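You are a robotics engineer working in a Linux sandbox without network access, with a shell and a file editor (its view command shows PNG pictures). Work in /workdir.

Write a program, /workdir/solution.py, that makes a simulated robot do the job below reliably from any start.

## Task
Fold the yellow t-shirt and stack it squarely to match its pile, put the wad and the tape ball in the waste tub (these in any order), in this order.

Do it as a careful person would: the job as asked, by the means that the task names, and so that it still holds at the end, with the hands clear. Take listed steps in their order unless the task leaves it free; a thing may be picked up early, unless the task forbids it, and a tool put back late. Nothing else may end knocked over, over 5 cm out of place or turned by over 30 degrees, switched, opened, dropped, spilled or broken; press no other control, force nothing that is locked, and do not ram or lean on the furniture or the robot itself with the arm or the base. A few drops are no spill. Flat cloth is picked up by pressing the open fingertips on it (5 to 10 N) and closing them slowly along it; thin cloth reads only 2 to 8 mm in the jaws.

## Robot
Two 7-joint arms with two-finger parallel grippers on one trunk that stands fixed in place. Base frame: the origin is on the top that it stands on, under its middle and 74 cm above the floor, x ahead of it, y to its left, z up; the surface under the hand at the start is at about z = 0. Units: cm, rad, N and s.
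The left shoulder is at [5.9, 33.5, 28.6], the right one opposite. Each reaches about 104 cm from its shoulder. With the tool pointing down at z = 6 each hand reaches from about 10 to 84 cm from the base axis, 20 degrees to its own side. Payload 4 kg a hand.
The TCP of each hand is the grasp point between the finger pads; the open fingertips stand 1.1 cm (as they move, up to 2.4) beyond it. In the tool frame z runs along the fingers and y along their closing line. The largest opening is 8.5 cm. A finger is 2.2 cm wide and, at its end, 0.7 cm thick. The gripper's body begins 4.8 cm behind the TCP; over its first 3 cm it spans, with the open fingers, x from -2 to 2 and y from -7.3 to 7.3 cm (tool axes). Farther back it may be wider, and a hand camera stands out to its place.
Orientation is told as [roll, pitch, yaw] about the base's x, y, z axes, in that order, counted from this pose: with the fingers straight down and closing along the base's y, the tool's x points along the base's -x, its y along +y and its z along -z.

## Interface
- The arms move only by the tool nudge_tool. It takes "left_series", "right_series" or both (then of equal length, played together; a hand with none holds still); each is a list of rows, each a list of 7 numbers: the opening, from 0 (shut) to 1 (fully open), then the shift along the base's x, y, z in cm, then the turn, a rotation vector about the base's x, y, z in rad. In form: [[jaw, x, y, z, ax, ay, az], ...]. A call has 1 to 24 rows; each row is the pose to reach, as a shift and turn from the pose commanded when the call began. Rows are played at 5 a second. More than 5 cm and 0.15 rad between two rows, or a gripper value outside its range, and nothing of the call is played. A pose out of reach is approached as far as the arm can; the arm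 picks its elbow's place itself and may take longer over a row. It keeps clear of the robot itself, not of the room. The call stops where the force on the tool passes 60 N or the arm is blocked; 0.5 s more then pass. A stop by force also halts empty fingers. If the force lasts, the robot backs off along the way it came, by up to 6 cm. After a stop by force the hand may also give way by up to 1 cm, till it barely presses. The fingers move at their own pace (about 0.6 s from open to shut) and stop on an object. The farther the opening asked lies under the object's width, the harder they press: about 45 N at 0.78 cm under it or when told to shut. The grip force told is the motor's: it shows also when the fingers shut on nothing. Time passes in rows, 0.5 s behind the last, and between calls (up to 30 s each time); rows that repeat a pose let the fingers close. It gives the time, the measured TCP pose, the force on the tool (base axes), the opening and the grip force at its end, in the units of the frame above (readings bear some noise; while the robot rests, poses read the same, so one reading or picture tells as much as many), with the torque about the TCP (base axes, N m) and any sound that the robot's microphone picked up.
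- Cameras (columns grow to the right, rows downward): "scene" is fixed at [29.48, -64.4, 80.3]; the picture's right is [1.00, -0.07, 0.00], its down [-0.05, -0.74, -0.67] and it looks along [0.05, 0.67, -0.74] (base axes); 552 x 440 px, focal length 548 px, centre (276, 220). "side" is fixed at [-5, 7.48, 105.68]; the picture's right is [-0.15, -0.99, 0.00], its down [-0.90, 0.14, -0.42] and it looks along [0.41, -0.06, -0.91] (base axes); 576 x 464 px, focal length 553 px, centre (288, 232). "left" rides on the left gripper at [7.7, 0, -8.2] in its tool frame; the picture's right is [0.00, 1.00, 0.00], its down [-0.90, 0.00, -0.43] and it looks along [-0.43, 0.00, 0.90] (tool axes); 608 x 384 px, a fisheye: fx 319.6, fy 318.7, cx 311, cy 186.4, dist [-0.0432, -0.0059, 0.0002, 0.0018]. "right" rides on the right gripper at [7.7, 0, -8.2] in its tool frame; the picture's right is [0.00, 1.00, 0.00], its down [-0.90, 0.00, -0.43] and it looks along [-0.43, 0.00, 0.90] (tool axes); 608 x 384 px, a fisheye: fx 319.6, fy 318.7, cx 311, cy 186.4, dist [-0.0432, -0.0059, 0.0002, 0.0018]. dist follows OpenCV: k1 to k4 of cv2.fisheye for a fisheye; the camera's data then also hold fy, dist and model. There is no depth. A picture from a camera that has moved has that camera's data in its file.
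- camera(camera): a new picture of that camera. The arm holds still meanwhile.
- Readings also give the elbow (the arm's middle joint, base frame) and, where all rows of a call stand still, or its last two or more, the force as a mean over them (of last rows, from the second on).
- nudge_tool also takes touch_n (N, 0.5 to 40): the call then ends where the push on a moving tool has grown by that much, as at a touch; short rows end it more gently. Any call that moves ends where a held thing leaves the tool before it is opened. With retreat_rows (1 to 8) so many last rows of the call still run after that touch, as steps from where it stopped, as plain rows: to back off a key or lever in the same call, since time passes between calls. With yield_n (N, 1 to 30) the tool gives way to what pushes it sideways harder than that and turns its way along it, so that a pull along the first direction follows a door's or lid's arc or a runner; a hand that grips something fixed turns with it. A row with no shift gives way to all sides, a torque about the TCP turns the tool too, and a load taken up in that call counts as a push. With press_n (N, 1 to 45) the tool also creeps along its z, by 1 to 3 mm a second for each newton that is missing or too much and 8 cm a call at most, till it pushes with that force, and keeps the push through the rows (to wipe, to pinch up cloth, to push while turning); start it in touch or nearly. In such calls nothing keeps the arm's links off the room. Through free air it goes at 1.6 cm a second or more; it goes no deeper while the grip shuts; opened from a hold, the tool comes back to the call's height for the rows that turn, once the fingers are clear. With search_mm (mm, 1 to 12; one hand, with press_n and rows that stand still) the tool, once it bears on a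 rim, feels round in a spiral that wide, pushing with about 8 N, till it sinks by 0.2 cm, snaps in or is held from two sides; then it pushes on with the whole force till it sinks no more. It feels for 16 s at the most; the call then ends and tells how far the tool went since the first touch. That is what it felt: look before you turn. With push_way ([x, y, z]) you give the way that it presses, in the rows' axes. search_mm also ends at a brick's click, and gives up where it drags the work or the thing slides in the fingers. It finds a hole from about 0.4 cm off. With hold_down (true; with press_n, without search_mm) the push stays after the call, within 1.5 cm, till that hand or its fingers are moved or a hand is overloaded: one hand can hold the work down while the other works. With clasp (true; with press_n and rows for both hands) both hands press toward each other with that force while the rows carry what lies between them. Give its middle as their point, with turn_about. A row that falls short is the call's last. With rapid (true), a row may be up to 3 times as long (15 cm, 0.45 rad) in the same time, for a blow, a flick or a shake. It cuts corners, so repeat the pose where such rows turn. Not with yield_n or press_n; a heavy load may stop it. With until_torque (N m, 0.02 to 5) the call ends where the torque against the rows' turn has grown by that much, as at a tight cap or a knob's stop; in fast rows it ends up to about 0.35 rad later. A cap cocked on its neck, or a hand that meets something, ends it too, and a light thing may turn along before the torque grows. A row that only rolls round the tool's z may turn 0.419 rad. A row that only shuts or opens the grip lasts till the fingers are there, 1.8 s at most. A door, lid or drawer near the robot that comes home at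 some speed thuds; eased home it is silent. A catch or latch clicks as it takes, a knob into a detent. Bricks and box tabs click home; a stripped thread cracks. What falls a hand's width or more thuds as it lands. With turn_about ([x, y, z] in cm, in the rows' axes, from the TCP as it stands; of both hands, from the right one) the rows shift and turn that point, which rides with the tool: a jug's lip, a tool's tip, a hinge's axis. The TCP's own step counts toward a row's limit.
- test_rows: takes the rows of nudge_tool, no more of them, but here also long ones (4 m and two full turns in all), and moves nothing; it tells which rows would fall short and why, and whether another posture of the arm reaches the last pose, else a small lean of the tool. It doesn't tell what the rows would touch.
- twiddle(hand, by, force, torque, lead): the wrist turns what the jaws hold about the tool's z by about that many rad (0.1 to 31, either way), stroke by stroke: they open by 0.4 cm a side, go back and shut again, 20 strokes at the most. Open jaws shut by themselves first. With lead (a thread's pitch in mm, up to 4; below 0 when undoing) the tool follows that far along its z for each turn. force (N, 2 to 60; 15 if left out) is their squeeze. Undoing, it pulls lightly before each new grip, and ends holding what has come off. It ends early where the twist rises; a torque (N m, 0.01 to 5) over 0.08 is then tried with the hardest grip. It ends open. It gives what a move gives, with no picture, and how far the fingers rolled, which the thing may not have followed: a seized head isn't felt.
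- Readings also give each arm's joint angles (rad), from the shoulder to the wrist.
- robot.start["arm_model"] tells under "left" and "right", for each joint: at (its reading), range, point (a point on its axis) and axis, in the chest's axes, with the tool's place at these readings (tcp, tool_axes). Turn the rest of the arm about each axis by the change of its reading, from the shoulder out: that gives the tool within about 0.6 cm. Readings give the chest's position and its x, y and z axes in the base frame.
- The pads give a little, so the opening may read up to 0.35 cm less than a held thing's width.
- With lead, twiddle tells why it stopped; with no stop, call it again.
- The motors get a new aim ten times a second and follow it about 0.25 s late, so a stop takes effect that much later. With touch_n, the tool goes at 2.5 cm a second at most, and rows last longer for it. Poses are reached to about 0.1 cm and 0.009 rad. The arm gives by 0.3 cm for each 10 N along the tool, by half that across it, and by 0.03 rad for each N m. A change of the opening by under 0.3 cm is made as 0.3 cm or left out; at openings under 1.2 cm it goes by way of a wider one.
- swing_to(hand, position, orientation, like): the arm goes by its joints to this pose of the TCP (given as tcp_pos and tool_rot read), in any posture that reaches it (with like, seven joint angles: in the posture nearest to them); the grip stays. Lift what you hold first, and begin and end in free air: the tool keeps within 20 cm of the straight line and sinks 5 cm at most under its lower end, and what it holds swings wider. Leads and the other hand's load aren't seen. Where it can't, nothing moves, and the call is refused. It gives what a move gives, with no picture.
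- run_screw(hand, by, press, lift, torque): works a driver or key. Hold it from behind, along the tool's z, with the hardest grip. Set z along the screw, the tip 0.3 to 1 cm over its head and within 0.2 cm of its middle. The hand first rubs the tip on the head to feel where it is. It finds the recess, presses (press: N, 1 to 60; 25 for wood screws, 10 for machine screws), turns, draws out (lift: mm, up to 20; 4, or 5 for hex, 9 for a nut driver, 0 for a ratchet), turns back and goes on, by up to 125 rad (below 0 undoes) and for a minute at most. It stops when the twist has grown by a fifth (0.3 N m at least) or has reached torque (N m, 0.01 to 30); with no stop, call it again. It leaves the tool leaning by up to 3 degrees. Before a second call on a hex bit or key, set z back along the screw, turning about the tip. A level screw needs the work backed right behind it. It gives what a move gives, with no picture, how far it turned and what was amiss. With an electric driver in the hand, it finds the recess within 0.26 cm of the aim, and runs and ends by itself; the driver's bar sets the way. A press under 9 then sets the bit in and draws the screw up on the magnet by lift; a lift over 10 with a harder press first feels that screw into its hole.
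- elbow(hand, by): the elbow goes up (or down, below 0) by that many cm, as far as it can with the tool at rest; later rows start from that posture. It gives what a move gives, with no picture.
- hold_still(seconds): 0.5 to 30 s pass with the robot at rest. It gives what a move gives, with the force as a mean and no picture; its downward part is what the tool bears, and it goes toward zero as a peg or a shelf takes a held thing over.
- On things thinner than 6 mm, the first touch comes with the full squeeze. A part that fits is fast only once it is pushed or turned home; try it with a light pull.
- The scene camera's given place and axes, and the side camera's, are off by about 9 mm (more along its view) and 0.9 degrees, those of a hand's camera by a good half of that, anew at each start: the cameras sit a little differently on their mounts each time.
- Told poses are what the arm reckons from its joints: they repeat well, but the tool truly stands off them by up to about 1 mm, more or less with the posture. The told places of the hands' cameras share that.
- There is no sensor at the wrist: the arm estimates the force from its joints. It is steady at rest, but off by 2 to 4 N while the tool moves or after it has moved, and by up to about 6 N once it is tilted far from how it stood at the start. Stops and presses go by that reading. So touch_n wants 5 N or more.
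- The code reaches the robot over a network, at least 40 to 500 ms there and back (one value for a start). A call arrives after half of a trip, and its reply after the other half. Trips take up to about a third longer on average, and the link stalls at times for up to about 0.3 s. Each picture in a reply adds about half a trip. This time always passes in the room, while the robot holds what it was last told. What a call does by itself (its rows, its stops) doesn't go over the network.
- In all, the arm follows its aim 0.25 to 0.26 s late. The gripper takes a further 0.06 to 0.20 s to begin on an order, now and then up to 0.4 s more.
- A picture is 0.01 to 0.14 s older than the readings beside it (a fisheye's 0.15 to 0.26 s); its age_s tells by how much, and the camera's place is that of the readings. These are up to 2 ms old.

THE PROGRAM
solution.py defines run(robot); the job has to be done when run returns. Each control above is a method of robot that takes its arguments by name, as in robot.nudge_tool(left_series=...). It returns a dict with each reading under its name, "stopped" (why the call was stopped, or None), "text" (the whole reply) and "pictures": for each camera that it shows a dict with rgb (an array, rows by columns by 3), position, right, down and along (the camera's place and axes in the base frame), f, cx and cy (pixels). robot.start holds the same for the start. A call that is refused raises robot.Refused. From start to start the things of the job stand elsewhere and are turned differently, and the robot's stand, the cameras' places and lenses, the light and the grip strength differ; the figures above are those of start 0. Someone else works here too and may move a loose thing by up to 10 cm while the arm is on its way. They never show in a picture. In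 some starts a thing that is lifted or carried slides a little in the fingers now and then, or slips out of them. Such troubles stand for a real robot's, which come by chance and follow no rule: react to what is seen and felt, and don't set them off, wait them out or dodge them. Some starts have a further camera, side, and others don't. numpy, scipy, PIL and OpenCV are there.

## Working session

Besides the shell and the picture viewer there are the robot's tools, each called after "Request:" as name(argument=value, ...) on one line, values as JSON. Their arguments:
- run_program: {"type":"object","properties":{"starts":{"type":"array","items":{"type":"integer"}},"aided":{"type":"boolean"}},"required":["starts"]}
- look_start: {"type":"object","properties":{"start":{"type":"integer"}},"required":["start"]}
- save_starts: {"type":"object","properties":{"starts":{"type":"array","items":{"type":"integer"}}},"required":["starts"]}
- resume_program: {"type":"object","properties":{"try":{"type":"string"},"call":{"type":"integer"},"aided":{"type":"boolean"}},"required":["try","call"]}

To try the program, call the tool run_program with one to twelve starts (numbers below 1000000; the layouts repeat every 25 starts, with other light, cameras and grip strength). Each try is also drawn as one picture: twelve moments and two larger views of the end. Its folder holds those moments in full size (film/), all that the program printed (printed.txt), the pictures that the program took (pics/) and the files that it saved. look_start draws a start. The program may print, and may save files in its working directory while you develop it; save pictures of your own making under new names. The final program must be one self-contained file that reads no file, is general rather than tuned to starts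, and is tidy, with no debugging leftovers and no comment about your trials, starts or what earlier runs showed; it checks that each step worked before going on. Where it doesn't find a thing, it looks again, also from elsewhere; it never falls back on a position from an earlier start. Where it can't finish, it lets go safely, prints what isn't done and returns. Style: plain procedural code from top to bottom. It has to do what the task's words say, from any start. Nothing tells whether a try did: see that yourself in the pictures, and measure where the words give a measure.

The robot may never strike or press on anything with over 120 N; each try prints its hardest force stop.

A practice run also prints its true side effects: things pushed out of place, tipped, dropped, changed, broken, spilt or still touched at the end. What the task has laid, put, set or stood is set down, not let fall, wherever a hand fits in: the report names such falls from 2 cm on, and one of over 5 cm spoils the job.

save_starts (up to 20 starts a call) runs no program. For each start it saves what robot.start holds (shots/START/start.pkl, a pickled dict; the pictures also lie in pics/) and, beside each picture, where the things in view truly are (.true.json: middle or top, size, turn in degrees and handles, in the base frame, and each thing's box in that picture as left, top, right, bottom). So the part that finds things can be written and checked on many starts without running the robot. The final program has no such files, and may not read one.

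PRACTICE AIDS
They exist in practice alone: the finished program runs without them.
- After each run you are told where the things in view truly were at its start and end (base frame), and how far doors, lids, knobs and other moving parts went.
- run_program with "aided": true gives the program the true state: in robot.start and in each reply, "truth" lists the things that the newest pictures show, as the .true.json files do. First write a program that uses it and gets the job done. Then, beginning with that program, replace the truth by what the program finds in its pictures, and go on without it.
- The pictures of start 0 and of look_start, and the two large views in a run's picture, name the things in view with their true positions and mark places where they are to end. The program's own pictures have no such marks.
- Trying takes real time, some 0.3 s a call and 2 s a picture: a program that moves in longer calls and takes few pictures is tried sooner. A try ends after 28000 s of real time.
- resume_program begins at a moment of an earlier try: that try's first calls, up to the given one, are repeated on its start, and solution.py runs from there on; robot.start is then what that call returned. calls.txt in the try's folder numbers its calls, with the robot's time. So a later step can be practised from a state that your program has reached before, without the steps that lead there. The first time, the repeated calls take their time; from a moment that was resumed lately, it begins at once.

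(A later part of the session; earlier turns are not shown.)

View /workdir/v/a.png

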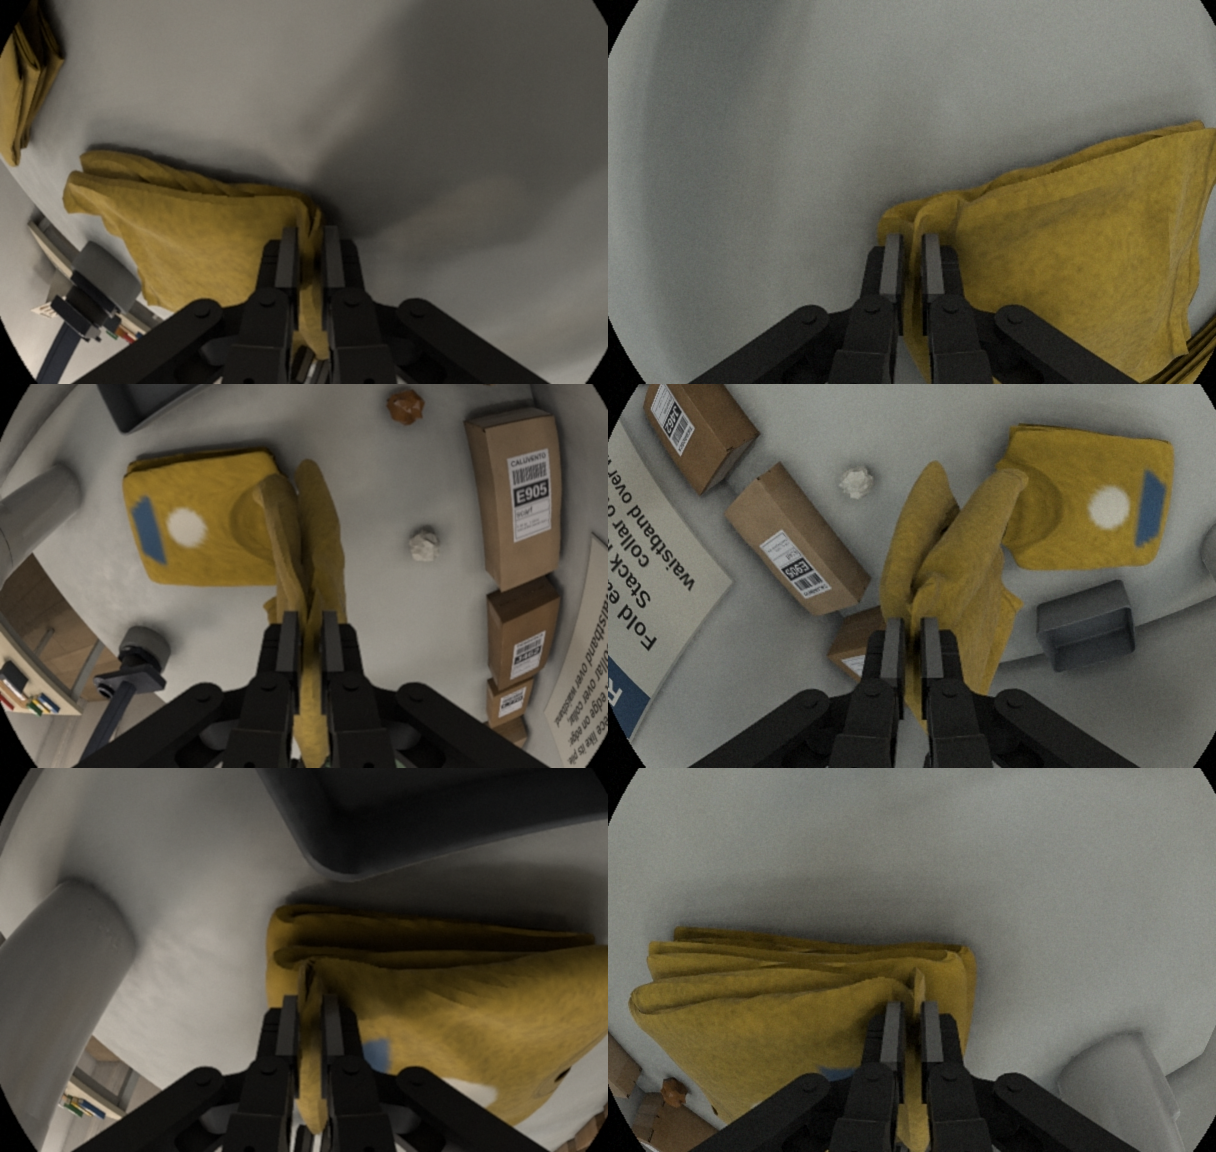

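```bash
cd /workdir && wc -l p1.py p2.py p3.py p4.py && cat p1.py
```

```text
  455 p1.py
  187 p2.py
  201 p3.py
  489 p4.py
 1332 total
"""Fold the yellow t-shirt, stack it on its pile, then put the wad and the tape ball in the tub.

The shirt is lifted by its cuffs, laid out, lifted again by its hem and laid face down. Its
sides are folded in and its hem is folded up. The packet is then turned over onto the pile.
Everything is found in the pictures of the hand cameras. Lengths are in cm.

A hand's pose is [x, y, z, yaw, lean_x, lean_y, jaw]: the place of its fingertips, its turn about
the vertical, the angle by which the fingers point away from straight down, and their opening.
A frame is [x, y, heading]; a point of the shirt is (from the collar down, to the left).
"""
import itertools

import cv2
import numpy as np
from scipy import ndimage
from scipy.optimize import least_squares
from scipy.spatial.distance import cdist
from scipy.spatial.transform import Rotation

HANDS = ("left", "right")
OTHER = {"left": "right", "right": "left"}
SIDE = {"left": 1, "right": -1}
QUARTER = np.pi / 2
UP = np.array([0.0, 0.0, 1.0])
FINGERS_DOWN = np.diag([-1.0, 1.0, -1.0])
UPPER_ARM, FOREARM, HAND, FINGERTIP = 42.1, 31.4, 33.4, 2.4
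CAMERA = np.array([7.7, 0.0, -10.6])

# Balls [x, y, z, radius] that enclose the hand (tool axes, from the fingertips) and the mast.
HAND_BALLS = np.array([[0, 0, -2, 1.5], [0, 4.5, -8, 2.4], [0, -4.5, -8, 2.4], [7.7, 0, -12, 3],
                       [-4.5, 0, -15, 2.5], [0, 0, -14, 4.5], [0, 0, -20, 4.8], [0, 0, -27, 4.8]])
MAST_BALLS = np.vstack([[0, 0, 5, 5], np.linspace([0.5, 0, 10, 3], [-16, 0, 74, 3], 12)])

# Pictures are flattened onto this grid of the bench top.
PER_CM = 6
CORNER = np.array([-20.0, -70.0])
GRID = CORNER + np.dstack(np.meshgrid(np.arange(110 * PER_CM), np.arange(160 * PER_CM))) / PER_CM

# The things of the job.
SHIRT_LENGTH, SHIRT_WIDTH, CUFF_SPAN = 43.5, 31.5, 46.0
SLEEVE_LEVEL, PATCH_LEVEL = 10.0, 17.4
TUB_SIZE, TUB_HEIGHT = np.array([14.4, 11.4]), 6.0
PILE_HEIGHT, PARCEL_HEIGHT = 4.2, 9.0
LITTER = ("wad", "tape ball")
LITTER_RADIUS = 2.2
TOLERANCE = 2.5

state = {}


# ---------------------------------------------------------------------------- geometry

def unit(angle):
    return np.array([np.cos(angle), np.sin(angle)])


def heading(vector):
    return np.arctan2(vector[1], vector[0])


def wrap(angle):
    return (angle + np.pi) % (2 * np.pi) - np.pi


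def norm(vectors):
    return np.linalg.norm(vectors, axis=-1)


def rotation(vector):
    return cv2.Rodrigues(np.array(vector, float))[0]


def rotation_vector(matrix):
    return Rotation.from_matrix(matrix).as_rotvec()


def frame_axes(frame):
    return np.array([unit(frame[2]), unit(frame[2] + QUARTER)])


def on_bench(frame, points):
    return frame[:2] + np.asarray(points, float) @ frame_axes(frame)


def in_frame(frame, points):
    return (np.asarray(points) - frame[:2]) @ frame_axes(frame).T


def moved(frame, along):
    return np.r_[on_bench(frame, [along, 0]), frame[2]]


def between(left, right):
    return np.r_[(left + right) / 2, wrap(heading(left - right) - QUARTER)]


def frames_between(one, two):
    """Five frames from one to the other; the turn leads through straight ahead, never backward."""
    return np.linspace([*one[:2], wrap(one[2])], [*two[:2], wrap(two[2])], 5)


def at_height(points, z):
    return np.concatenate([points, np.full((*np.shape(points)[:-1], 1), float(z))], -1)


def rectangle(points, about):
    """Frame and size of the smallest rectangle round the points, headed nearest to `about`."""
    centre, size, angle = cv2.minAreaRect(np.float32(points))
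    quarters = round(wrap(about - np.radians(angle)) / QUARTER)
    turn = about + wrap(np.radians(angle) + quarters * QUARTER - about)
    return np.array([*centre, turn]), np.array(size[::-1] if quarters % 2 else size)


def box(frame, size):
    return on_bench(frame, np.array([[1, 1], [-1, 1], [-1, -1], [1, -1]]) * size / 2)


def cheapest(choices):
    return min(choices, key=lambda choice: choice[0])


def require(condition, trouble):
    if not condition:
        raise RuntimeError(trouble)


# ---------------------------------------------------------------------------- arm model

def pose(xy=np.nan, z=np.nan, yaw=np.nan, lean=np.nan, jaw=np.nan):
    """A pose to go to; what is left out stays as it is."""
    return np.array([*np.broadcast_to(xy, 2), z, yaw, *np.broadcast_to(lean, 2), jaw], float)


def tool_axes(q):
    """Columns: toward the hand's camera, along the closing line, along the fingers."""
    return rotation([q[5], -q[4], 0]) @ rotation(q[3] * UP) @ FINGERS_DOWN


def shoulder(hand):
    return state["shoulder"][hand]


def easy_yaw(hand, xy, yaw=None):
    """The middle of the wrist's range at a place, or the turn equal to yaw that is nearest to it."""
    middle = heading(xy - shoulder(hand)[:2]) + SIDE[hand] * np.pi
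    return middle if yaw is None else middle + wrap(yaw - middle)


def elbow_and_wrist(hand, q, axes):
    """Where they are in a pose, with the elbow up."""
    wrist = q[:3] - HAND * axes[:, 2]
    span = norm(wrist - shoulder(hand))
    out = (wrist - shoulder(hand)) / span
    above = (UP - out[2] * out) / max(norm(out[:2]), 1e-6)
    cosine = min((span ** 2 + UPPER_ARM ** 2 - FOREARM ** 2) / (2 * span * UPPER_ARM), 1)
    return shoulder(hand) + UPPER_ARM * (cosine * out + np.sqrt(1 - cosine ** 2) * above), wrist


def upright_joints(hand, q):
    """The joint angles that give a pose with the elbow up."""
    axes = tool_axes(q)
    elbow, wrist = elbow_and_wrist(hand, q, axes)
    azimuth = heading(wrist - shoulder(hand))
    upper, fore = (np.arctan2(link[:2] @ unit(azimuth), link[2])
                   for link in (elbow - shoulder(hand), wrist - elbow))
    forearm = Rotation.from_euler("ZY", [azimuth, fore]).as_matrix()
    twist, bend, roll = Rotation.from_matrix(forearm.T @ axes).as_euler("ZYZ")
    side, rough = SIDE[hand], SIDE[hand] * (easy_yaw(hand, wrist[:2]) - q[3])
    return np.array([-side * azimuth, upper, 0, wrap(fore - upper), side * twist, bend,
                     np.clip(rough + wrap(np.pi + side * roll - rough), -3, 3)])


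def chain(hand, joints):
    """Points and directions of the joints' axes, the TCP and the tool's axes at given angles."""
    model = state["robot"].start["arm_model"][hand]
    turn, shift, points, directions = np.eye(3), state["chest"], [], []
    for point, axis, change in zip(model["point"], model["axis"], joints - np.array(model["at"])):
        points.append(shift + turn @ point)
        directions.append(turn @ axis)
        turn = turn @ rotation(change * np.array(axis))
        shift = points[-1] - turn @ point
    return (np.array(points), np.array(directions), shift + turn @ model["tcp"],
            turn @ np.transpose(model["tool_axes"]))


def follow(hand, joints, q):
    """The joint angles that the arm comes to by its least motion to a nearby pose."""
    axes, free = tool_axes(q), True
    low, high = np.transpose(state["robot"].start["arm_model"][hand]["range"])
    for share in (0.5, 1, 1, 1):
        points, directions, tcp, now = chain(hand, joints)
        jacobian = np.hstack([np.cross(directions, tcp - points) / 100, directions]).T * free
        error = np.r_[(q[:3] - FINGERTIP * axes[:, 2] - tcp) / 100, rotation_vector(axes @ now.T)]
        joints = np.clip(joints + share * np.linalg.pinv(jacobian, 0.005) @ error, low, high)
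        free = (joints > low) & (joints < high)
    return joints


def arm_balls(hand, q, elbow=None):
    """Balls round the hand (8), the forearm (5), the upper arm (5) and the arm's post (4)."""
    axes = tool_axes(q)
    upright, wrist = elbow_and_wrist(hand, q, axes)
    joints = np.array([wrist, upright if elbow is None else elbow, shoulder(hand),
                       shoulder(hand) * [1, 1, 0]])
    stations = np.r_[0:2:0.2, 2, 2.3, 2.6, 2.9]
    links = np.maximum(1 - abs(stations[:, None] - np.arange(4)), 0) @ joints
    return np.vstack([np.c_[q[:3] + HAND_BALLS[:, :3] @ axes.T, HAND_BALLS[:, 3]],
                      np.c_[links, np.interp(stations, [1.2, 1.8, 2, 2.6], [5.2, 7.7, 7.7, 5.2])]])


def overlap(balls, others):
    """How deep each ball comes into the nearest of the others."""
    return (balls[:, 3:] + others[:, 3] - cdist(balls[:, :3], others[:, :3])).max(1)


def beyond(balls, limits="walls"):
    """How far each ball reaches past the limits, which are lines [normal x, normal y, distance]."""
    return (balls[:, :2] @ state[limits][:, :2].T - state[limits][:, 2]).max(1) + balls[:, 3]


def strain(poses, hands, margin=0):
    """By how much the poses pass the joints' ranges or come too near the robot and the room."""
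    balls = {hand: arm_balls(hand, poses[hand]) for hand in HANDS}
    excess = []
    for hand in hands:
        q, own = poses[hand], balls[hand]
        wrist, elbow = own[8, :3], own[13, :3]
        span = norm(wrist - shoulder(hand))
        forearm = (wrist - elbow) @ tool_axes(q)
        bend = np.arctan2(norm(forearm[:2]), forearm[2])
        rough = q[3] - easy_yaw(hand, wrist[:2])
        roll = rough + wrap(heading(forearm) - rough)
        sunk = own[1:8, 3] + 1.5 - own[1:8, 2]
        excess += [[26 - span, span - 71, 30 * (bend - 1.93), 20 * (0.3 - bend),
                    15 * (abs(roll) - 2.98), 16 - norm((wrist - shoulder(hand))[:2])],
                   overlap(own[:17], np.vstack([balls[OTHER[hand]], MAST_BALLS])) + state["clearance"] + margin,
                   overlap(own[:8], own[15:]) + 2, beyond(own) + 1.5, beyond(own[13:14]) + 4.5,
                   sunk, 4 * np.minimum(beyond(own[1:8], "parcels") + 1.5, sunk + PARCEL_HEIGHT)]
    return np.maximum(np.concatenate(excess), 0)


def ease(wanted, start=None, others=None, margin=0):
    """Lean and turn the hands as little as makes their poses reachable; also gives the cost."""
    hands = list(wanted)

    def changed(x):
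        return {h: wanted[h] + np.r_[0, 0, 0, d, 0] for h, d in zip(hands, x.reshape(-1, 3))}

    def residuals(x):
        poses = changed(x)
        # Near the bench it matters most that the two fingertips keep their heights.
        tilts = [np.interp(wanted[h][2], [0.7, 1, 14], [12, 4, 2])
                 * (tool_axes(poses[h])[2, 1] - tool_axes(wanted[h])[2, 1]) for h in hands]
        return np.r_[x * np.tile([3.5, 2.5, 2.5], len(hands)), tilts,
                     strain({**(others or state["pose"]), **poses}, hands, margin)]

    def solved(guess):
        x = np.ravel(guess)
        fit = least_squares(lambda change: residuals(x + change), 0 * x, x_scale=0.2, ftol=1e-3, max_nfev=25)
        return changed(x + fit.x), fit.cost

    fits = [solved([np.zeros(3) if start is None else start[hand] for hand in hands])]
    if start is None and fits[0][1] > 1.5:
        fits += [solved([sign * guess] * len(hands)) for guess in np.diag([1, 0.5, 0.5]) for sign in (1, -1)]
    return min(fits, key=lambda fit: fit[1])


def effort(ways, every=1, margin=0):
    """How awkward it is for the hands to take the poses of their ways, one after the other."""
    total, eased_by = 0, None
    for poses in list(zip(*ways.values()))[::every]:
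        wanted = dict(zip(ways, poses))
        eased, cost = ease(wanted, eased_by, margin=margin)
        total, eased_by = total + cost, {hand: (eased[hand] - wanted[hand])[3:6] for hand in ways}
    return total


def joined(stations, period=np.pi):
    """Each hand's way through the stations, turned by as many periods as suits its wrist."""
    ways = {hand: np.array([poses[hand] for poses in stations]) for hand in stations[0]}
    for hand, way in ways.items():
        way[:, 3] = np.unwrap(way[:, 3])
        lacking = [easy_yaw(hand, q[:2]) - q[3] for q in way]
        way[:, 3] += period * round((max(lacking) + min(lacking)) / 2 / period)
    return ways


def abreast(frame, along, spacing, z, lean=0.0):
    """Shut hands on either side of the frame's axis; a spacing below 0 swaps their sides."""
    poses = {}
    for hand in HANDS:
        inward = frame[2] - np.sign(SIDE[hand] * spacing) * QUARTER
        place = on_bench(frame, [along, SIDE[hand] * spacing / 2])
        poses[hand] = pose(place, z, inward, lean * unit(inward), 0)
    return poses


# ---------------------------------------------------------------------------- moving

def read(hand, name):
    return np.array(state["reading"][f"{hand}_{name}"], float)


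def pose_of(tcp, axes, near):
    """The pose with this TCP and these axes that has the whole turns and the jaw of a nearby one."""
    fingers = axes[:, 2]
    lean = unit(heading(fingers)) * np.arccos(min(-fingers[2], 1))
    yaw = heading(-(rotation([-lean[1], lean[0], 0]) @ axes)[:, 0])
    return np.r_[tcp + FINGERTIP * fingers, near[3] + wrap(yaw - near[3]), lean, near[6]]


def measured_pose(hand, near):
    axes = Rotation.from_euler("xyz", read(hand, "tool_rot")).as_matrix() @ FINGERS_DOWN
    return pose_of(read(hand, "tcp_pos"), axes, near)


def swing(hand, q):
    """Turn the arm's joints evenly to a pose with the elbow up; tells whether it got there."""
    if norm((q - state["pose"][hand])[:6]) < 0.2 and abs(read(hand, "joint angles")[2]) < 0.3:
        return True
    robot, axes = state["robot"], tool_axes(q)
    try:
        state["reading"] = robot.swing_to(
            hand=hand, position=(q[:3] - FINGERTIP * axes[:, 2]).tolist(),
            orientation=Rotation.from_matrix(axes @ FINGERS_DOWN).as_euler("xyz").tolist(),
            like=upright_joints(hand, q).tolist())
    except robot.Refused:
        return False
    state["pose"][hand] = measured_pose(hand, np.r_[q[:6], state["pose"][hand][6]])
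    return not state["reading"]["stopped"]


def safe_rows(hand, poses):
    """How many of the poses can be played before the elbow drifts too far, or toward a wall."""
    joints = read(hand, "joint angles")
    drift = max(abs(joints[2]) + 0.3, 0.9)
    for count, q in enumerate(poses):
        joints = follow(hand, joints, q)
        elbows = [chain(hand, joints)[0][3], elbow_and_wrist(hand, q, tool_axes(q))[0]]
        depth, least = beyond(at_height(elbows, 8.5))
        if depth > max(least + 1.5, 0) or (abs(joints[2]) > drift and q[2] > 8 and count):
            return count
    return len(poses)


def row(start, q):
    before, after = tool_axes(start), tool_axes(q)
    shift = q[:3] - start[:3] - FINGERTIP * (after - before)[:, 2]
    return np.r_[np.clip(q[6] / 8.5, 0, 1), shift, rotation_vector(after @ before.T)]


def play(steps, **options):
    """Send the poses in as few calls as may be; tells whether the last one was reached."""
    hands, start = list(steps[0]), dict(state["pose"])
    while steps:
        batch = steps[:1] + list(itertools.takewhile(
            lambda step: all(norm((step[h] - start[h])[3:6]) < 2.5 for h in hands), steps[1:24]))
        for hand in hands:
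            poses = [step[hand] for step in batch]
            aloft = state["pose"][hand][2] > 9
            if safe_rows(hand, poses) < (len(poses) if aloft else 1):
                state["reading"] = state["robot"].elbow(hand=hand, by=30)
                if aloft:
                    swing(hand, state["pose"][hand])
            batch = batch[:max(safe_rows(hand, poses), 1)]
        series = {f"{h}_series": [row(start[h], step[h]).tolist() for step in batch] for h in hands}
        state["reading"] = state["robot"].nudge_tool(**series, **options)
        start, steps = batch[-1], steps[len(batch):]
        reached = {hand: measured_pose(hand, start[hand]) for hand in hands}
        state["pose"].update(reached)
        if state["reading"]["stopped"] or any(norm((reached[h] - start[h])[:3]) > 1.5 for h in hands):
            state["wanted"].update(reached)
            return False
    return True


def move(ways, step=4.5, turn=0.13, **options):
    """Take the hands together through their lists of poses, by at most `step` cm a row."""
    hands = list(ways)
    wanted = {hand: state["wanted"][hand] for hand in hands}
    steps = [{hand: state["pose"][hand] for hand in hands}]
    eased_by = {h: np.clip(steps[0][h] - wanted[h], -1.4, 1.4)[3:6] for h in hands}
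    for goals in zip(*ways.values()):
        goal = {h: np.where(np.isnan(q), wanted[h], q) for h, q in zip(hands, goals)}
        change = {h: goal[h] - wanted[h] for h in hands}
        knots = max(max(norm(d[:3]) / step, norm(d[3:6]) / turn) for d in change.values()) / 1.9
        for share in np.linspace(0, 1, int(knots) + 2)[1:]:
            knot = {h: wanted[h] + share * change[h] for h in hands}
            eased, last = ease(knot, eased_by)[0], steps[-1]
            eased_by = {h: (eased[h] - knot[h])[3:6] for h in hands}
            jumps = [row(last[h], eased[h]) for h in hands]
            rows = max(max(norm(jump[1:4]) / step, norm(jump[4:]) / turn) for jump in jumps)
            steps += [{h: last[h] + part * (eased[h] - last[h]) for h in hands}
                      for part in np.linspace(0, 1, int(rows) + 2)[1:]]
        wanted = goal
    state["wanted"].update(wanted)
    return play(steps[1:], **options)


def resting_pose(hand, outward, roll=0):
    xy = shoulder(hand)[:2] + 38 * unit(SIDE[hand] * outward)
    return pose(xy, 18, easy_yaw(hand, xy) - SIDE[hand] * roll, 0, state["pose"][hand][6])


def out_of_the_way(hand, place):
    """A resting pose in which the arm leaves a place free and the hand has room to turn."""
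    choices = []
    for outward in np.radians(np.arange(-40, 71, 10)):
        q = resting_pose(hand, outward)
        balls = arm_balls(hand, q)[:15]
        needed = np.linspace(place, shoulder(OTHER[hand])[:2], 6)
        distance = min(norm(balls[:, :2] - place).min(), cdist(balls[:, :2], needed).min() + 12, 38)
        choices.append((5 * max(beyond(balls[:1])[0] + 11, 0) - distance + 2 * abs(outward), q))
    return cheapest(choices)[1]


def route_cost(route):
    """How long and how tight a route of swings, each a hand and its pose, is."""
    poses, cost = dict(state["pose"]), 0
    for hand, q in route:
        path = np.linspace(upright_joints(hand, poses[hand]), upright_joints(hand, q), 14)
        cost += 0.2 + 0.3 * np.ptp(path, 0).max()
        for joints in path[1:-1] if np.ptp(path, 0).max() > 0.05 else []:
            poses[hand] = pose_of(*chain(hand, joints)[2:], poses[hand])
            cost += (strain(poses, [hand])[6:] ** 2).sum() + max(11 - poses[hand][2], 0) ** 2
        poses[hand] = q
    return cost


def routes_to(goals):
    """Routes to the goals, the best first; the later ones lean the hands farther off the robot."""
    for margin in (0, 3.5, 7.5):
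        ends, routes = {**state["pose"], **ease(goals, margin=margin)[0]}, []
        for first, second in itertools.permutations(HANDS):
            apart = pose(12 * unit(heading(ends[second] - ends[first])), 4, 0, 0, 0)
            waits = [state["pose"][second], out_of_the_way(second, ends[first][:2]),
                     ease({second: ends[second] + apart}, others=ends)[0][second]]
            detours = [ends[first]] + [resting_pose(first, -0.4, upright_joints(first, poses[first])[6])
                                       for poses in (state["pose"], ends)]
            routes += [[(second, wait), (first, detour), (first, ends[first]), (second, ends[second])]
                       for wait, detour in itertools.product(waits, detours)]
        yield from sorted(routes, key=route_cost)[:4]


def travel(goals):
    """Bring the hands to their poses, above the things on the bench and clear of each other."""
    low = [hand for hand in HANDS if state["pose"][hand][2] < 13]
    if low:
        move({hand: [pose(z=14)] for hand in low})
    require(any(all(swing(*leg) for leg in route) for route in routes_to(goals)),
            "a hand cannot get to its place")
    if any(state["pose"][hand][6] != q[6] for hand, q in goals.items()):
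        play([{hand: np.r_[state["pose"][hand][:6], q[6]] for hand, q in goals.items()}])
    state["wanted"].update(goals)
```

```bash
cd /workdir && sed -n 1,420p p4.py
```

```text
# ---------------------------------------------------------------------------- handling cloth

def holding(hands, least=0.08):
    return all(read(hand, "width") > least for hand in hands)


def hover(ways, jaw):
    """Bring the open hands over the starts of their ways; gives the poses in which they grip there."""
    grips = ease({hand: way[0] for hand, way in ways.items()})[0]
    travel({hand: pose(q[:2], 14, q[3], q[4:6], jaw) for hand, q in grips.items()})
    return {hand: q + pose(0, abs(tool_axes(q)[2, 0]), 0, 0, 0) for hand, q in grips.items()}


def let_go(hands, away=0):
    """Open the fingers a little while they shift away, then lift them off the cloth."""
    now = state["wanted"]
    move({hand: [pose(now[hand][:2] + away, jaw=3.6), pose(), pose(z=now[hand][2] + 2)] for hand in hands}, step=0.6)
    move({hand: [pose(z=now[hand][2] + 8)] for hand in hands})


def rub(ways, changes):
    """Press the open fingertips on the cloth at the start of each way, and move them on it."""
    grips = hover(ways, 3)
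    if not move({hand: [q + pose(0, z, 0, 0, 3) for z in (3, 0.6)] for hand, q in grips.items()}, touch_n=15):
        state["clearance"] = min(state["clearance"] + 1.5, 5.5)
        return False
    play([{hand: state["pose"][hand] + change for hand in grips} for change in [0] * 4 + changes],
         press_n=9, push_way=[0, 0, -1])
    state["wanted"].update({hand: q + pose(0, 0, 0, 0, 3) + changes[-1] for hand, q in grips.items()})
    return True


def pinch(ways):
    """Pinch up flat cloth at the start of each way; tells whether every hand has some."""
    if rub(ways, [pose(0, 0, 0, 0, -1.5), pose(0, 0, 0, 0, -3)]) and holding(ways):
        return True
    let_go(ways)
    return False


def scoop(ways, out, depth, thickness, tilt):
    """One finger holds a folded edge down while the other sweeps under all of its layers."""
    sweep = []
    for jaw in [*np.arange(depth + 1.2, 1.3, -0.5), 0, 0, 0]:
        half = max(jaw, 1) / 2
        drawn_back = 5.7 - np.sqrt(5.7 ** 2 - (half - 0.6) ** 2)
        z = max((half + 0.7) * np.sin(tilt) + 0.05, thickness - half * np.sin(tilt)) - drawn_back
        sweep.append(pose((half * np.cos(tilt) - depth) * out, z, 0, -tilt * out, jaw))
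    sweep = [sweep[0] + pose(0, z, 0, 0, 0) for z in (5, 1)] + sweep
    move({hand: q + sweep for hand, q in hover(ways, depth + 1.2).items()})
    if holding(ways, 0.7 * thickness):
        return True
    let_go(ways, 2 * out)
    return False


def carry(ways, step=3):
    """Take held cloth on to the end of the ways; tells whether it is still held there."""
    ahead, arrived = ways, False
    while not arrived:
        passed = sum(norm((way - state["pose"][hand])[:, :3]) for hand, way in ahead.items()).argmin()
        ahead = {hand: way[passed + 1:] for hand, way in ahead.items()}
        arrived = not all(len(way) for way in ahead.values()) or move(ahead, step)
    return holding(ways)


# ---------------------------------------------------------------------------- spreading

def mirrored(points):
    return np.vstack([points, np.array(points)[::-1] * [1, -1]])


def best_place(footprint, stations, work):
    """A frame with room for the footprint, in which `work` gives a low cost."""
    crowded = 0.3 * np.clip(2 - state["room"], 0, 4) ** 2 + 0.0015 * np.maximum(6 - state["room"], 0)
    coarse, origins = crowded[::PER_CM, ::PER_CM] - crowded.max(), GRID[::PER_CM, ::PER_CM].reshape(-1, 1, 2)

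    def covered(corners):
        return cv2.fillPoly(np.zeros((121, 121)), [np.int32(60.5 + corners)], 1)

    def askew(frame):
        return (frame[2] ** 2 + wrap(frame[2] + np.pi * (stations[0][1] < 0)) ** 2) / 2

    def cost(frame):
        cells = on_bench(frame, np.argwhere(covered(footprint).T) - 60)
        return sample(crowded, cells).sum() + askew(frame) + work(frame)

    # How far the hands have to reach at the stations picks one origin for each heading.
    choices = []
    for turned in np.radians(np.arange(-180, 180, 10))[:, None] * UP:
        shape = covered(on_bench(turned, footprint))
        rough = cv2.filter2D(coarse, -1, shape, borderType=cv2.BORDER_CONSTANT).ravel()
        rough += crowded.max() * shape.sum() + askew(turned)
        for hand, way in joined([abreast(turned, *station) for station in stations]).items():
            own, other = (norm(origins + way[:, :2] - shoulder(h)[:2]) for h in (hand, OTHER[hand]))
            mast = norm(origins + way[:, :2])
            rough += 0.02 * (np.maximum([28 - own, own - 68, 22 - other, 18 - mast], 0) ** 2).sum((0, 2))
        choices.append((rough.min(), turned + np.r_[origins[rough.argmin(), 0], 0]))
    best = cheapest((cost(frame), frame) for _, frame in sorted(choices, key=lambda choice: choice[0])[:9])
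    for step in (3, 3, 1.5, 1):
        for change in step * np.diag([1, 1, 0.03]):
            change[:2] -= 22 * change[2] * unit(best[1][2] + QUARTER)
            best = cheapest([best] + [(cost(frame), frame) for frame in best[1] + [change, -change]])
    return best[1]


def find_hem(outline):
    """The shirt's frame and width as told by a straight end between two square sides, or None twice."""
    edge = mirrored([[-back, SHIRT_WIDTH / 2] for back in range(2, 9)] + [[0, out] for out in range(1, 15)])
    fits = []
    for turned in np.radians(np.arange(360))[:, None] * UP:
        level, across = in_frame(turned, outline).T
        sides = across[abs(level.max() - level - 4.5) < 0.5]
        end = np.median(level[level > level.max() - 2]), (sides.min() + sides.max()) / 2
        frame = np.r_[on_bench(turned, end), turned[2]]
        fits.append((np.mean(cdist(on_bench(frame, edge), outline).min(1) ** 2) ** 0.5, frame))
    misfit, frame = cheapest(fits)
    if misfit > 0.8:
        return None, None
    left, right = outline[cdist(on_bench(frame, mirrored([[3, SHIRT_WIDTH / 2 + 3]])), outline).argmin(1)]
    return moved(between(left, right), -SHIRT_LENGTH), norm(left - right)


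def shirt_axis(hem, outline):
    """The frame that runs from between the collar's tips to the middle of the hem."""
    level, across = in_frame(hem, outline).T
    collar = outline[[np.where(side * across > 0, level, np.inf).argmin() for side in (1, -1)]].mean(0)
    end = on_bench(hem, [SHIRT_LENGTH, 0])
    return moved(np.r_[end, heading(end - collar)], -SHIRT_LENGTH)


def half_width(frame, outline, side, level):
    """How far the cloth reaches to one side at a level."""
    points = in_frame(frame, outline)
    return (side * points[abs(points[:, 0] - level) < 1, 1]).max(initial=0)


def lies_flat(hem, outline, slack):
    frame = shirt_axis(hem, outline)
    widths = np.array([[half_width(frame, outline, side, level) for side in (1, -1)]
                       for level in (SLEEVE_LEVEL, 24, 30, 36, 41)]) - SHIRT_WIDTH / 2
    return (abs(in_frame(frame, outline)[:, 0].min()) < 3.5 and abs(wrap(frame[2] - hem[2])) < 0.05 * slack
            and widths[0].min() > 0 and abs(widths[1:]).max() < slack)


def far_corners(outline):
    """Places to grip a crumpled shirt: two square corners far apart, or else its two ends."""
    pairs = [(one[0] + two[0] - 0.02 * min(norm(one[1] - two[1]), 25), one, two)
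             for one, two in itertools.combinations(square_corners(outline, 3), 2) if norm(one[1] - two[1]) > 16]
    if pairs:
        return [place + 1.3 * legs.sum(0) for _, place, legs in cheapest(pairs)[1:]]
    ends = outline[list(np.unravel_index(cdist(outline, outline).argmax(), [len(outline)] * 2))]
    return ends + 0.05 * (ends[::-1] - ends)


def cuffs(hem, outline):
    """Places to grip the sleeves of a shirt that lies roughly spread."""
    outward = unit(hem[2] + np.array([2, -2])).T
    return outline[(outline @ outward.T).argmax(0)] - 1.8 * outward


def shake_out(grips):
    """Lift the shirt at two places and draw it out so that its hem shows."""
    right, left = sorted(grips, key=lambda point: point[1])
    now = between(left, right)
    lift = [(now, 0, norm(left - right), 0), (now, 0, norm(left - right) - 2, 18)]
    stations = [(42, CUFF_SPAN, 41), (48, CUFF_SPAN, 38), (26, CUFF_SPAN, 28), (14, CUFF_SPAN - 2, 16),
                (9, 34, 4), (8, 32, 1.5)]
    footprint = mirrored([[6, 19], [16, 19], [36, 17], [47, 15]])

    def ways_to(place, span=np.inf):
        across = [(frame, 0, spacing, 40) for frame, spacing
                  in zip(frames_between(now, moved(place, 42))[1:], (28, 35, 41))]
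        return joined([abreast(frame, along, min(spacing, span), z) for frame, along, spacing, z
                       in lift + across + [(place, *station) for station in stations]])

    def work(place):
        return 0.5 * effort(ways_to(place), 2) + effort(joined([abreast(place, 33, 28, 0)]))

    place = best_place(footprint, stations[1::4], work)
    ways = ways_to(place)
    if pinch(ways):
        move({hand: way[1:2] for hand, way in ways.items()}, step=3)
        # The hands part only till the cloth between them is taut.
        if not move({hand: way[2:6] for hand, way in ways.items()}, touch_n=12) and state["reading"]["stopped"]:
            ways = ways_to(place, norm((state["pose"]["left"] - state["pose"]["right"])[:2]) - 2)
        carry(ways)
        let_go(ways)
        state["shirt"] = on_bench(place, footprint)


def lay_by_hem(hem, width, turn_over):
    """Lift the shirt by the corners of its hem and lay it down, collar first, where it folds well."""
    swapped = np.argmin([effort(joined([abreast(hem, SHIRT_LENGTH - 1, sign * 28, 0)])) - 4 * sign
                         for sign in (1, -1)])
    before, after = np.pi * swapped * UP, np.pi * (swapped != turn_over) * UP
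    lift = [(moved(hem, SHIRT_LENGTH - 1) + before, width - 3, 0), (moved(hem, 34) + before, 28, 24)]
    stations = [(along, 28 * np.cos(after[2]), z) for along, z in ((1, 46), (1, 42), (37, 5), (42, 1))]
    footprint = mirrored([[0, 6], [4, 13], [13, 20], [19, 16], [SHIRT_LENGTH + 3, 16]])

    def ways_to(place):
        across = [(frame, 28, 46) for frame in frames_between(moved(hem, 37) + before, place + after)[1:-1]]
        return joined([abreast(frame, 0, spacing, z) for frame, spacing, z in lift + across]
                      + [abreast(place, *station) for station in stations])

    def work(place):
        folds = [(SLEEVE_LEVEL, 18, 10), (SHIRT_LENGTH - 2, 15, 10)]
        stacking = [abreast(place, along, 13, 2, 0.15) for along in (42, 7)]
        stacking += [abreast(state["pile"][0], 0, 14, 5.5, 0.15)]
        return (0.5 * effort(ways_to(place), 2) + effort(joined(stacking, 2 * np.pi))
                + 3 * sum(folding_ways(place, side, folds)[0] for side in (1, -1)))

    place = best_place(footprint, stations[::3] + [(7, 13, 2), (42, 13, 2)], work)
    ways = ways_to(place)
    if pinch(ways):
        carry(ways)
        let_go(ways)
        state["shirt"] = on_bench(place, footprint)


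def spread_shirt():
    """Get the shirt to lie flat with its back up; gives its frame."""
    lays = 0
    for attempt in range(14):
        colour, outline = see_shirt()
        hem, width = find_hem(outline)
        shows_print = bool(blue_patches(colour, outline))
        if hem is not None and not shows_print and lies_flat(hem, outline, min(0.7 + 0.4 * attempt, 2.3)):
            return shirt_axis(hem, outline)
        if hem is None or lays == 3:
            shake_out(far_corners(outline) if hem is None else cuffs(hem, outline))
            lays = 0
        else:
            # On a shirt that lies doubled, the print shows while its hem lies back up.
            lay_by_hem(hem, width, turn_over=shows_print and in_frame(hem, outline)[:, 0].min() < 9)
            lays += 1
    return require(False, "the shirt does not come to lie flat")


# ---------------------------------------------------------------------------- folding

def folding_ways(frame, side, points):
    """Cost and ways of turning points (level, distance out, fold line) of one side over."""
    places = on_bench(frame, [(level, side * out) for level, out, _ in points])
    hands = min(itertools.permutations(HANDS, len(points)),
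                key=lambda order: norm(places - [shoulder(hand)[:2] for hand in order]).sum())
    choices = []
    for order in (hands, hands[::-1])[:1 + (0 < np.ptp(places[:, 1]) < 12)]:
        ways = joined([{hand: pose(on_bench(frame, [level, side * (line + (out - line) * np.cos(angle))]),
                                   0.8 * (out - line) * np.sin(angle) + np.sqrt(angle / np.pi), frame[2], 0, 0)
                        for hand, (level, out, line) in zip(order, points)}
                       for angle in np.linspace(0, np.pi, 7)])
        choices.append((effort(ways, 6), ways))
    return cheapest(choices)


def best_turned(ways):
    """The ways with each hand's camera on the side where it has room."""
    for hand, way in list(ways.items()):
        choices = [{**ways, **joined([{hand: q + pose(0, 0, turn, 0, 0)} for q in way], 2 * np.pi)}
                   for turn in (0, np.pi)]
        ways = min(choices, key=lambda turned: effort(turned, 6, 1.5))
    return ways


def make_room(ways, shift):
    """Slide the edge inward where a hand does not fit over it; that way then draws it out again."""
    starts = {hand: way[:1] for hand, way in ways.items()}
    for hand in ways:
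        inward = {hand: starts[hand] + pose(shift, 0, 0, 0, 0)}
        if effort({**starts, **inward}) < effort(starts) - 0.8:
            rub(inward, [pose(share * shift, 0, 0, 0, 0) for share in np.linspace(0, 1, 8)])
            starts.update(inward)
    return {hand: np.vstack([starts[hand], way[0] + pose(0, 1, 0, 0, 0), way[1:]]) for hand, way in ways.items()}


def fold_side(frame, side):
    """Fold one side in to the pile's width, by its sleeve and its hem; tells whether both are in."""
    half = state["size"][1] / 2
    for _ in range(4):
        level, across = in_frame(frame, state["shirt"]).T
        sleeve = np.argmax(np.minimum(side * across, 19.5) - 0.4 * abs(level - SLEEVE_LEVEL))
        ends = [(level[sleeve], min(side * across[sleeve], 19.5), 1.5, half),
                (SHIRT_LENGTH - 2, half_width(frame, state["shirt"], side, SHIRT_LENGTH - 2), 1.15, half - 0.25)]
        points = [(level, reach - inset, min(line, reach - inset - 2))
                  for level, reach, inset, line in ends if reach > half + 1.8]
        if not points:
            return True
        ways = make_room(best_turned(folding_ways(frame, side, points)[1]), -4 * side * frame_axes(frame)[1])
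        if pinch(ways):
            carry(ways)
            let_go(ways)
            state["folds"].append((ways, 0))
        see_shirt()
    return False


def measure_strip(frame):
    """The frame at the middle of the strip's hem, the strip's length, and the hem's two corners."""
    strip, (length, _) = rectangle(state["shirt"], frame[2])
    level, across = in_frame(strip, state["shirt"]).T
    hem = np.median(level[(level > 0) & (abs(across) < 4)])
    chest, waist = (on_bench(strip, [along, sum(side * half_width(strip, state["shirt"], side, along) / 2
                                                for side in (1, -1))]) for along in (7 - length / 2, 4))
    axis = np.r_[waist, heading(waist - chest)]
    return moved(axis, hem - 4), length / 2 + hem, state["shirt"][np.argmax([level + across, level - across], 1)]


def fold_hem_up(frame):
    """Fold the strip over to the pile's length; tells whether that gave a neat packet."""
    size = state["size"]
    for attempt in range(3):
        hem, length, (left, right) = measure_strip(frame)
        inset = 1.2 + 0.3 * attempt
        spacing, travelled = max(norm(left - right) - 2.4, 12.8), 2 * (length - size[0] - inset) - 2.7
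        arc = [(0.13, 7), (0.31, 13), (0.52, 17), (0.72, 13.5), (0.9, 8), (1, 3.5)]
        stations = [(between(left, right), 0, 0)] + [(hem, share * travelled, z) for share, z in arc]
        ways = joined([abreast(end, -inset - back, spacing, z, 0.15) for end, back, z in stations], 2 * np.pi)
        if pinch(ways):
            carry(ways)
            let_go(ways)
            state["folds"].append((ways, 0.8))
            state["shirt"] = box(moved(hem, size[0] / 2 - length), size)
            break
        see_shirt()
    outline = see_shirt(0.8)[1]
    length, width = rectangle(outline, frame[2])[1]
    mean_width = area(outline) / (length - 1)
    return abs([length, mean_width] - size).max() < TOLERANCE and width - mean_width < TOLERANCE


def unfold():
    """Take back the folds that were made, the last one first."""
    while state["folds"]:
        ways, height = state["folds"].pop()
        for way in ways.values():
            way[[0, -1], 2] = 1.5, height
        back = {hand: way[::-1] for hand, way in ways.items()}
        if pinch(back):
            carry(back)


# ---------------------------------------------------------------------------- stacking

def turn_onto_pile(frame):
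    """Lift the packet by its fold and lay it face up on the pile; tells whether it got there."""
    pile = see_pile()[0]
    for _ in range(3):
        packet, (length, width) = rectangle(see_shirt(0.8)[1], frame[2])
        hang = length - 2.8
        lifted, over = moved(packet, length / 2 - 16), moved(pile, length / 2)
        stations = [(lifted, 16, 0), (lifted, 10, 12), (lifted, 3, 21)]
        stations += [(frame, 3, hang + 9) for frame in frames_between(lifted, over)]
        # The loose ends are drawn up over the pile's edge, so that none of them turns under.
        stations += [(over, along, z) for along, z in ((3, hang + 2.5), (-4, hang + 1.5), (7 - hang, 15),
                                                       (3 - hang, 10), (-hang, PILE_HEIGHT + 1.3))]
        ways = joined([abreast(frame, along, width - 4.6, z, 0.15) for frame, along, z in stations], 2 * np.pi)
        if scoop(ways, unit(packet[2]), 3.2, 0.8, 0.35):
            break
    else:
        return False
    carry({hand: way[:8] for hand, way in ways.items()}, 1.5)
    # The packet has to stop swinging before it lands.
    state["reading"] = state["robot"].hold_still(seconds=3)
    if not holding(ways):
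        carry({hand: way[7::-1] + pose(0, 1, 0, 0, 0) for hand, way in ways.items()})
        let_go(ways)
        return False
    carry({hand: way[7:] for hand, way in ways.items()}, 1.5)
    let_go(ways, -1.5 * unit(pile[2]))
    state["folds"].append((ways, PILE_HEIGHT + 0.6))
    return True


def covers_pile():
    """Whether the packet lies face up on the pile, edge on edge."""
    pile, size = state["pile"][0], state["size"]
    colour, outline = see_cloth(box(pile, size + 6), PILE_HEIGHT + 0.8)
    patches = [in_frame(pile, centre(patch)) for patch in blue_patches(colour, outline)]
    return (len(patches) == 1 and abs(patches[0] - [size[0] / 2 - PATCH_LEVEL, 0]).max() < TOLERANCE
            and (abs(in_frame(pile, outline)) - size / 2).max() < TOLERANCE)


def fold_and_stack():
    """Tells whether the shirt has come to lie neatly on its pile."""
    # A fresh packet is a little fuller than the pressed shirts of the pile.
    state["size"] = see_pile()[1] + 0.9
    for _ in range(3):
        unfold()
        frame = spread_shirt()
        spread = state["shirt"]
        if (fold_side(frame, 1) and fold_side(frame, -1) and fold_hem_up(frame)
                and turn_onto_pile(frame) and covers_pile()):
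            return True
        state["shirt"] = spread
    return False


# ---------------------------------------------------------------------------- litter

def lies_in_tub(name):
    tub, view = see_tub()
    colour = flatten(view, 2)[0]
    shows = is_grey(colour) & (colour.mean(2) > 0.55) if name == "wad" else is_brown(colour)
    return bool(outlines(shows & filled(box(tub, TUB_SIZE - 1.5)), 5))


def pick_up(name):
    """Grip the thing with the left hand and lift it; tells whether it is held."""
    place = see_litter(name)
    forward = state["walls"][1, :2]
    yaw = easy_yaw("left", place, heading(-forward))
    for _ in range(3):
        # The lean keeps the hand's camera off the things along the back of the bench.
        travel({"left": pose(place - 5 * forward, 14, yaw, 0.3 * forward, 8.5),
                "right": out_of_the_way("right", place)})
        before = place
        place = fit_litter(name, [take_view("left")], state["bench"] & (norm(GRID - before) < 14))
```

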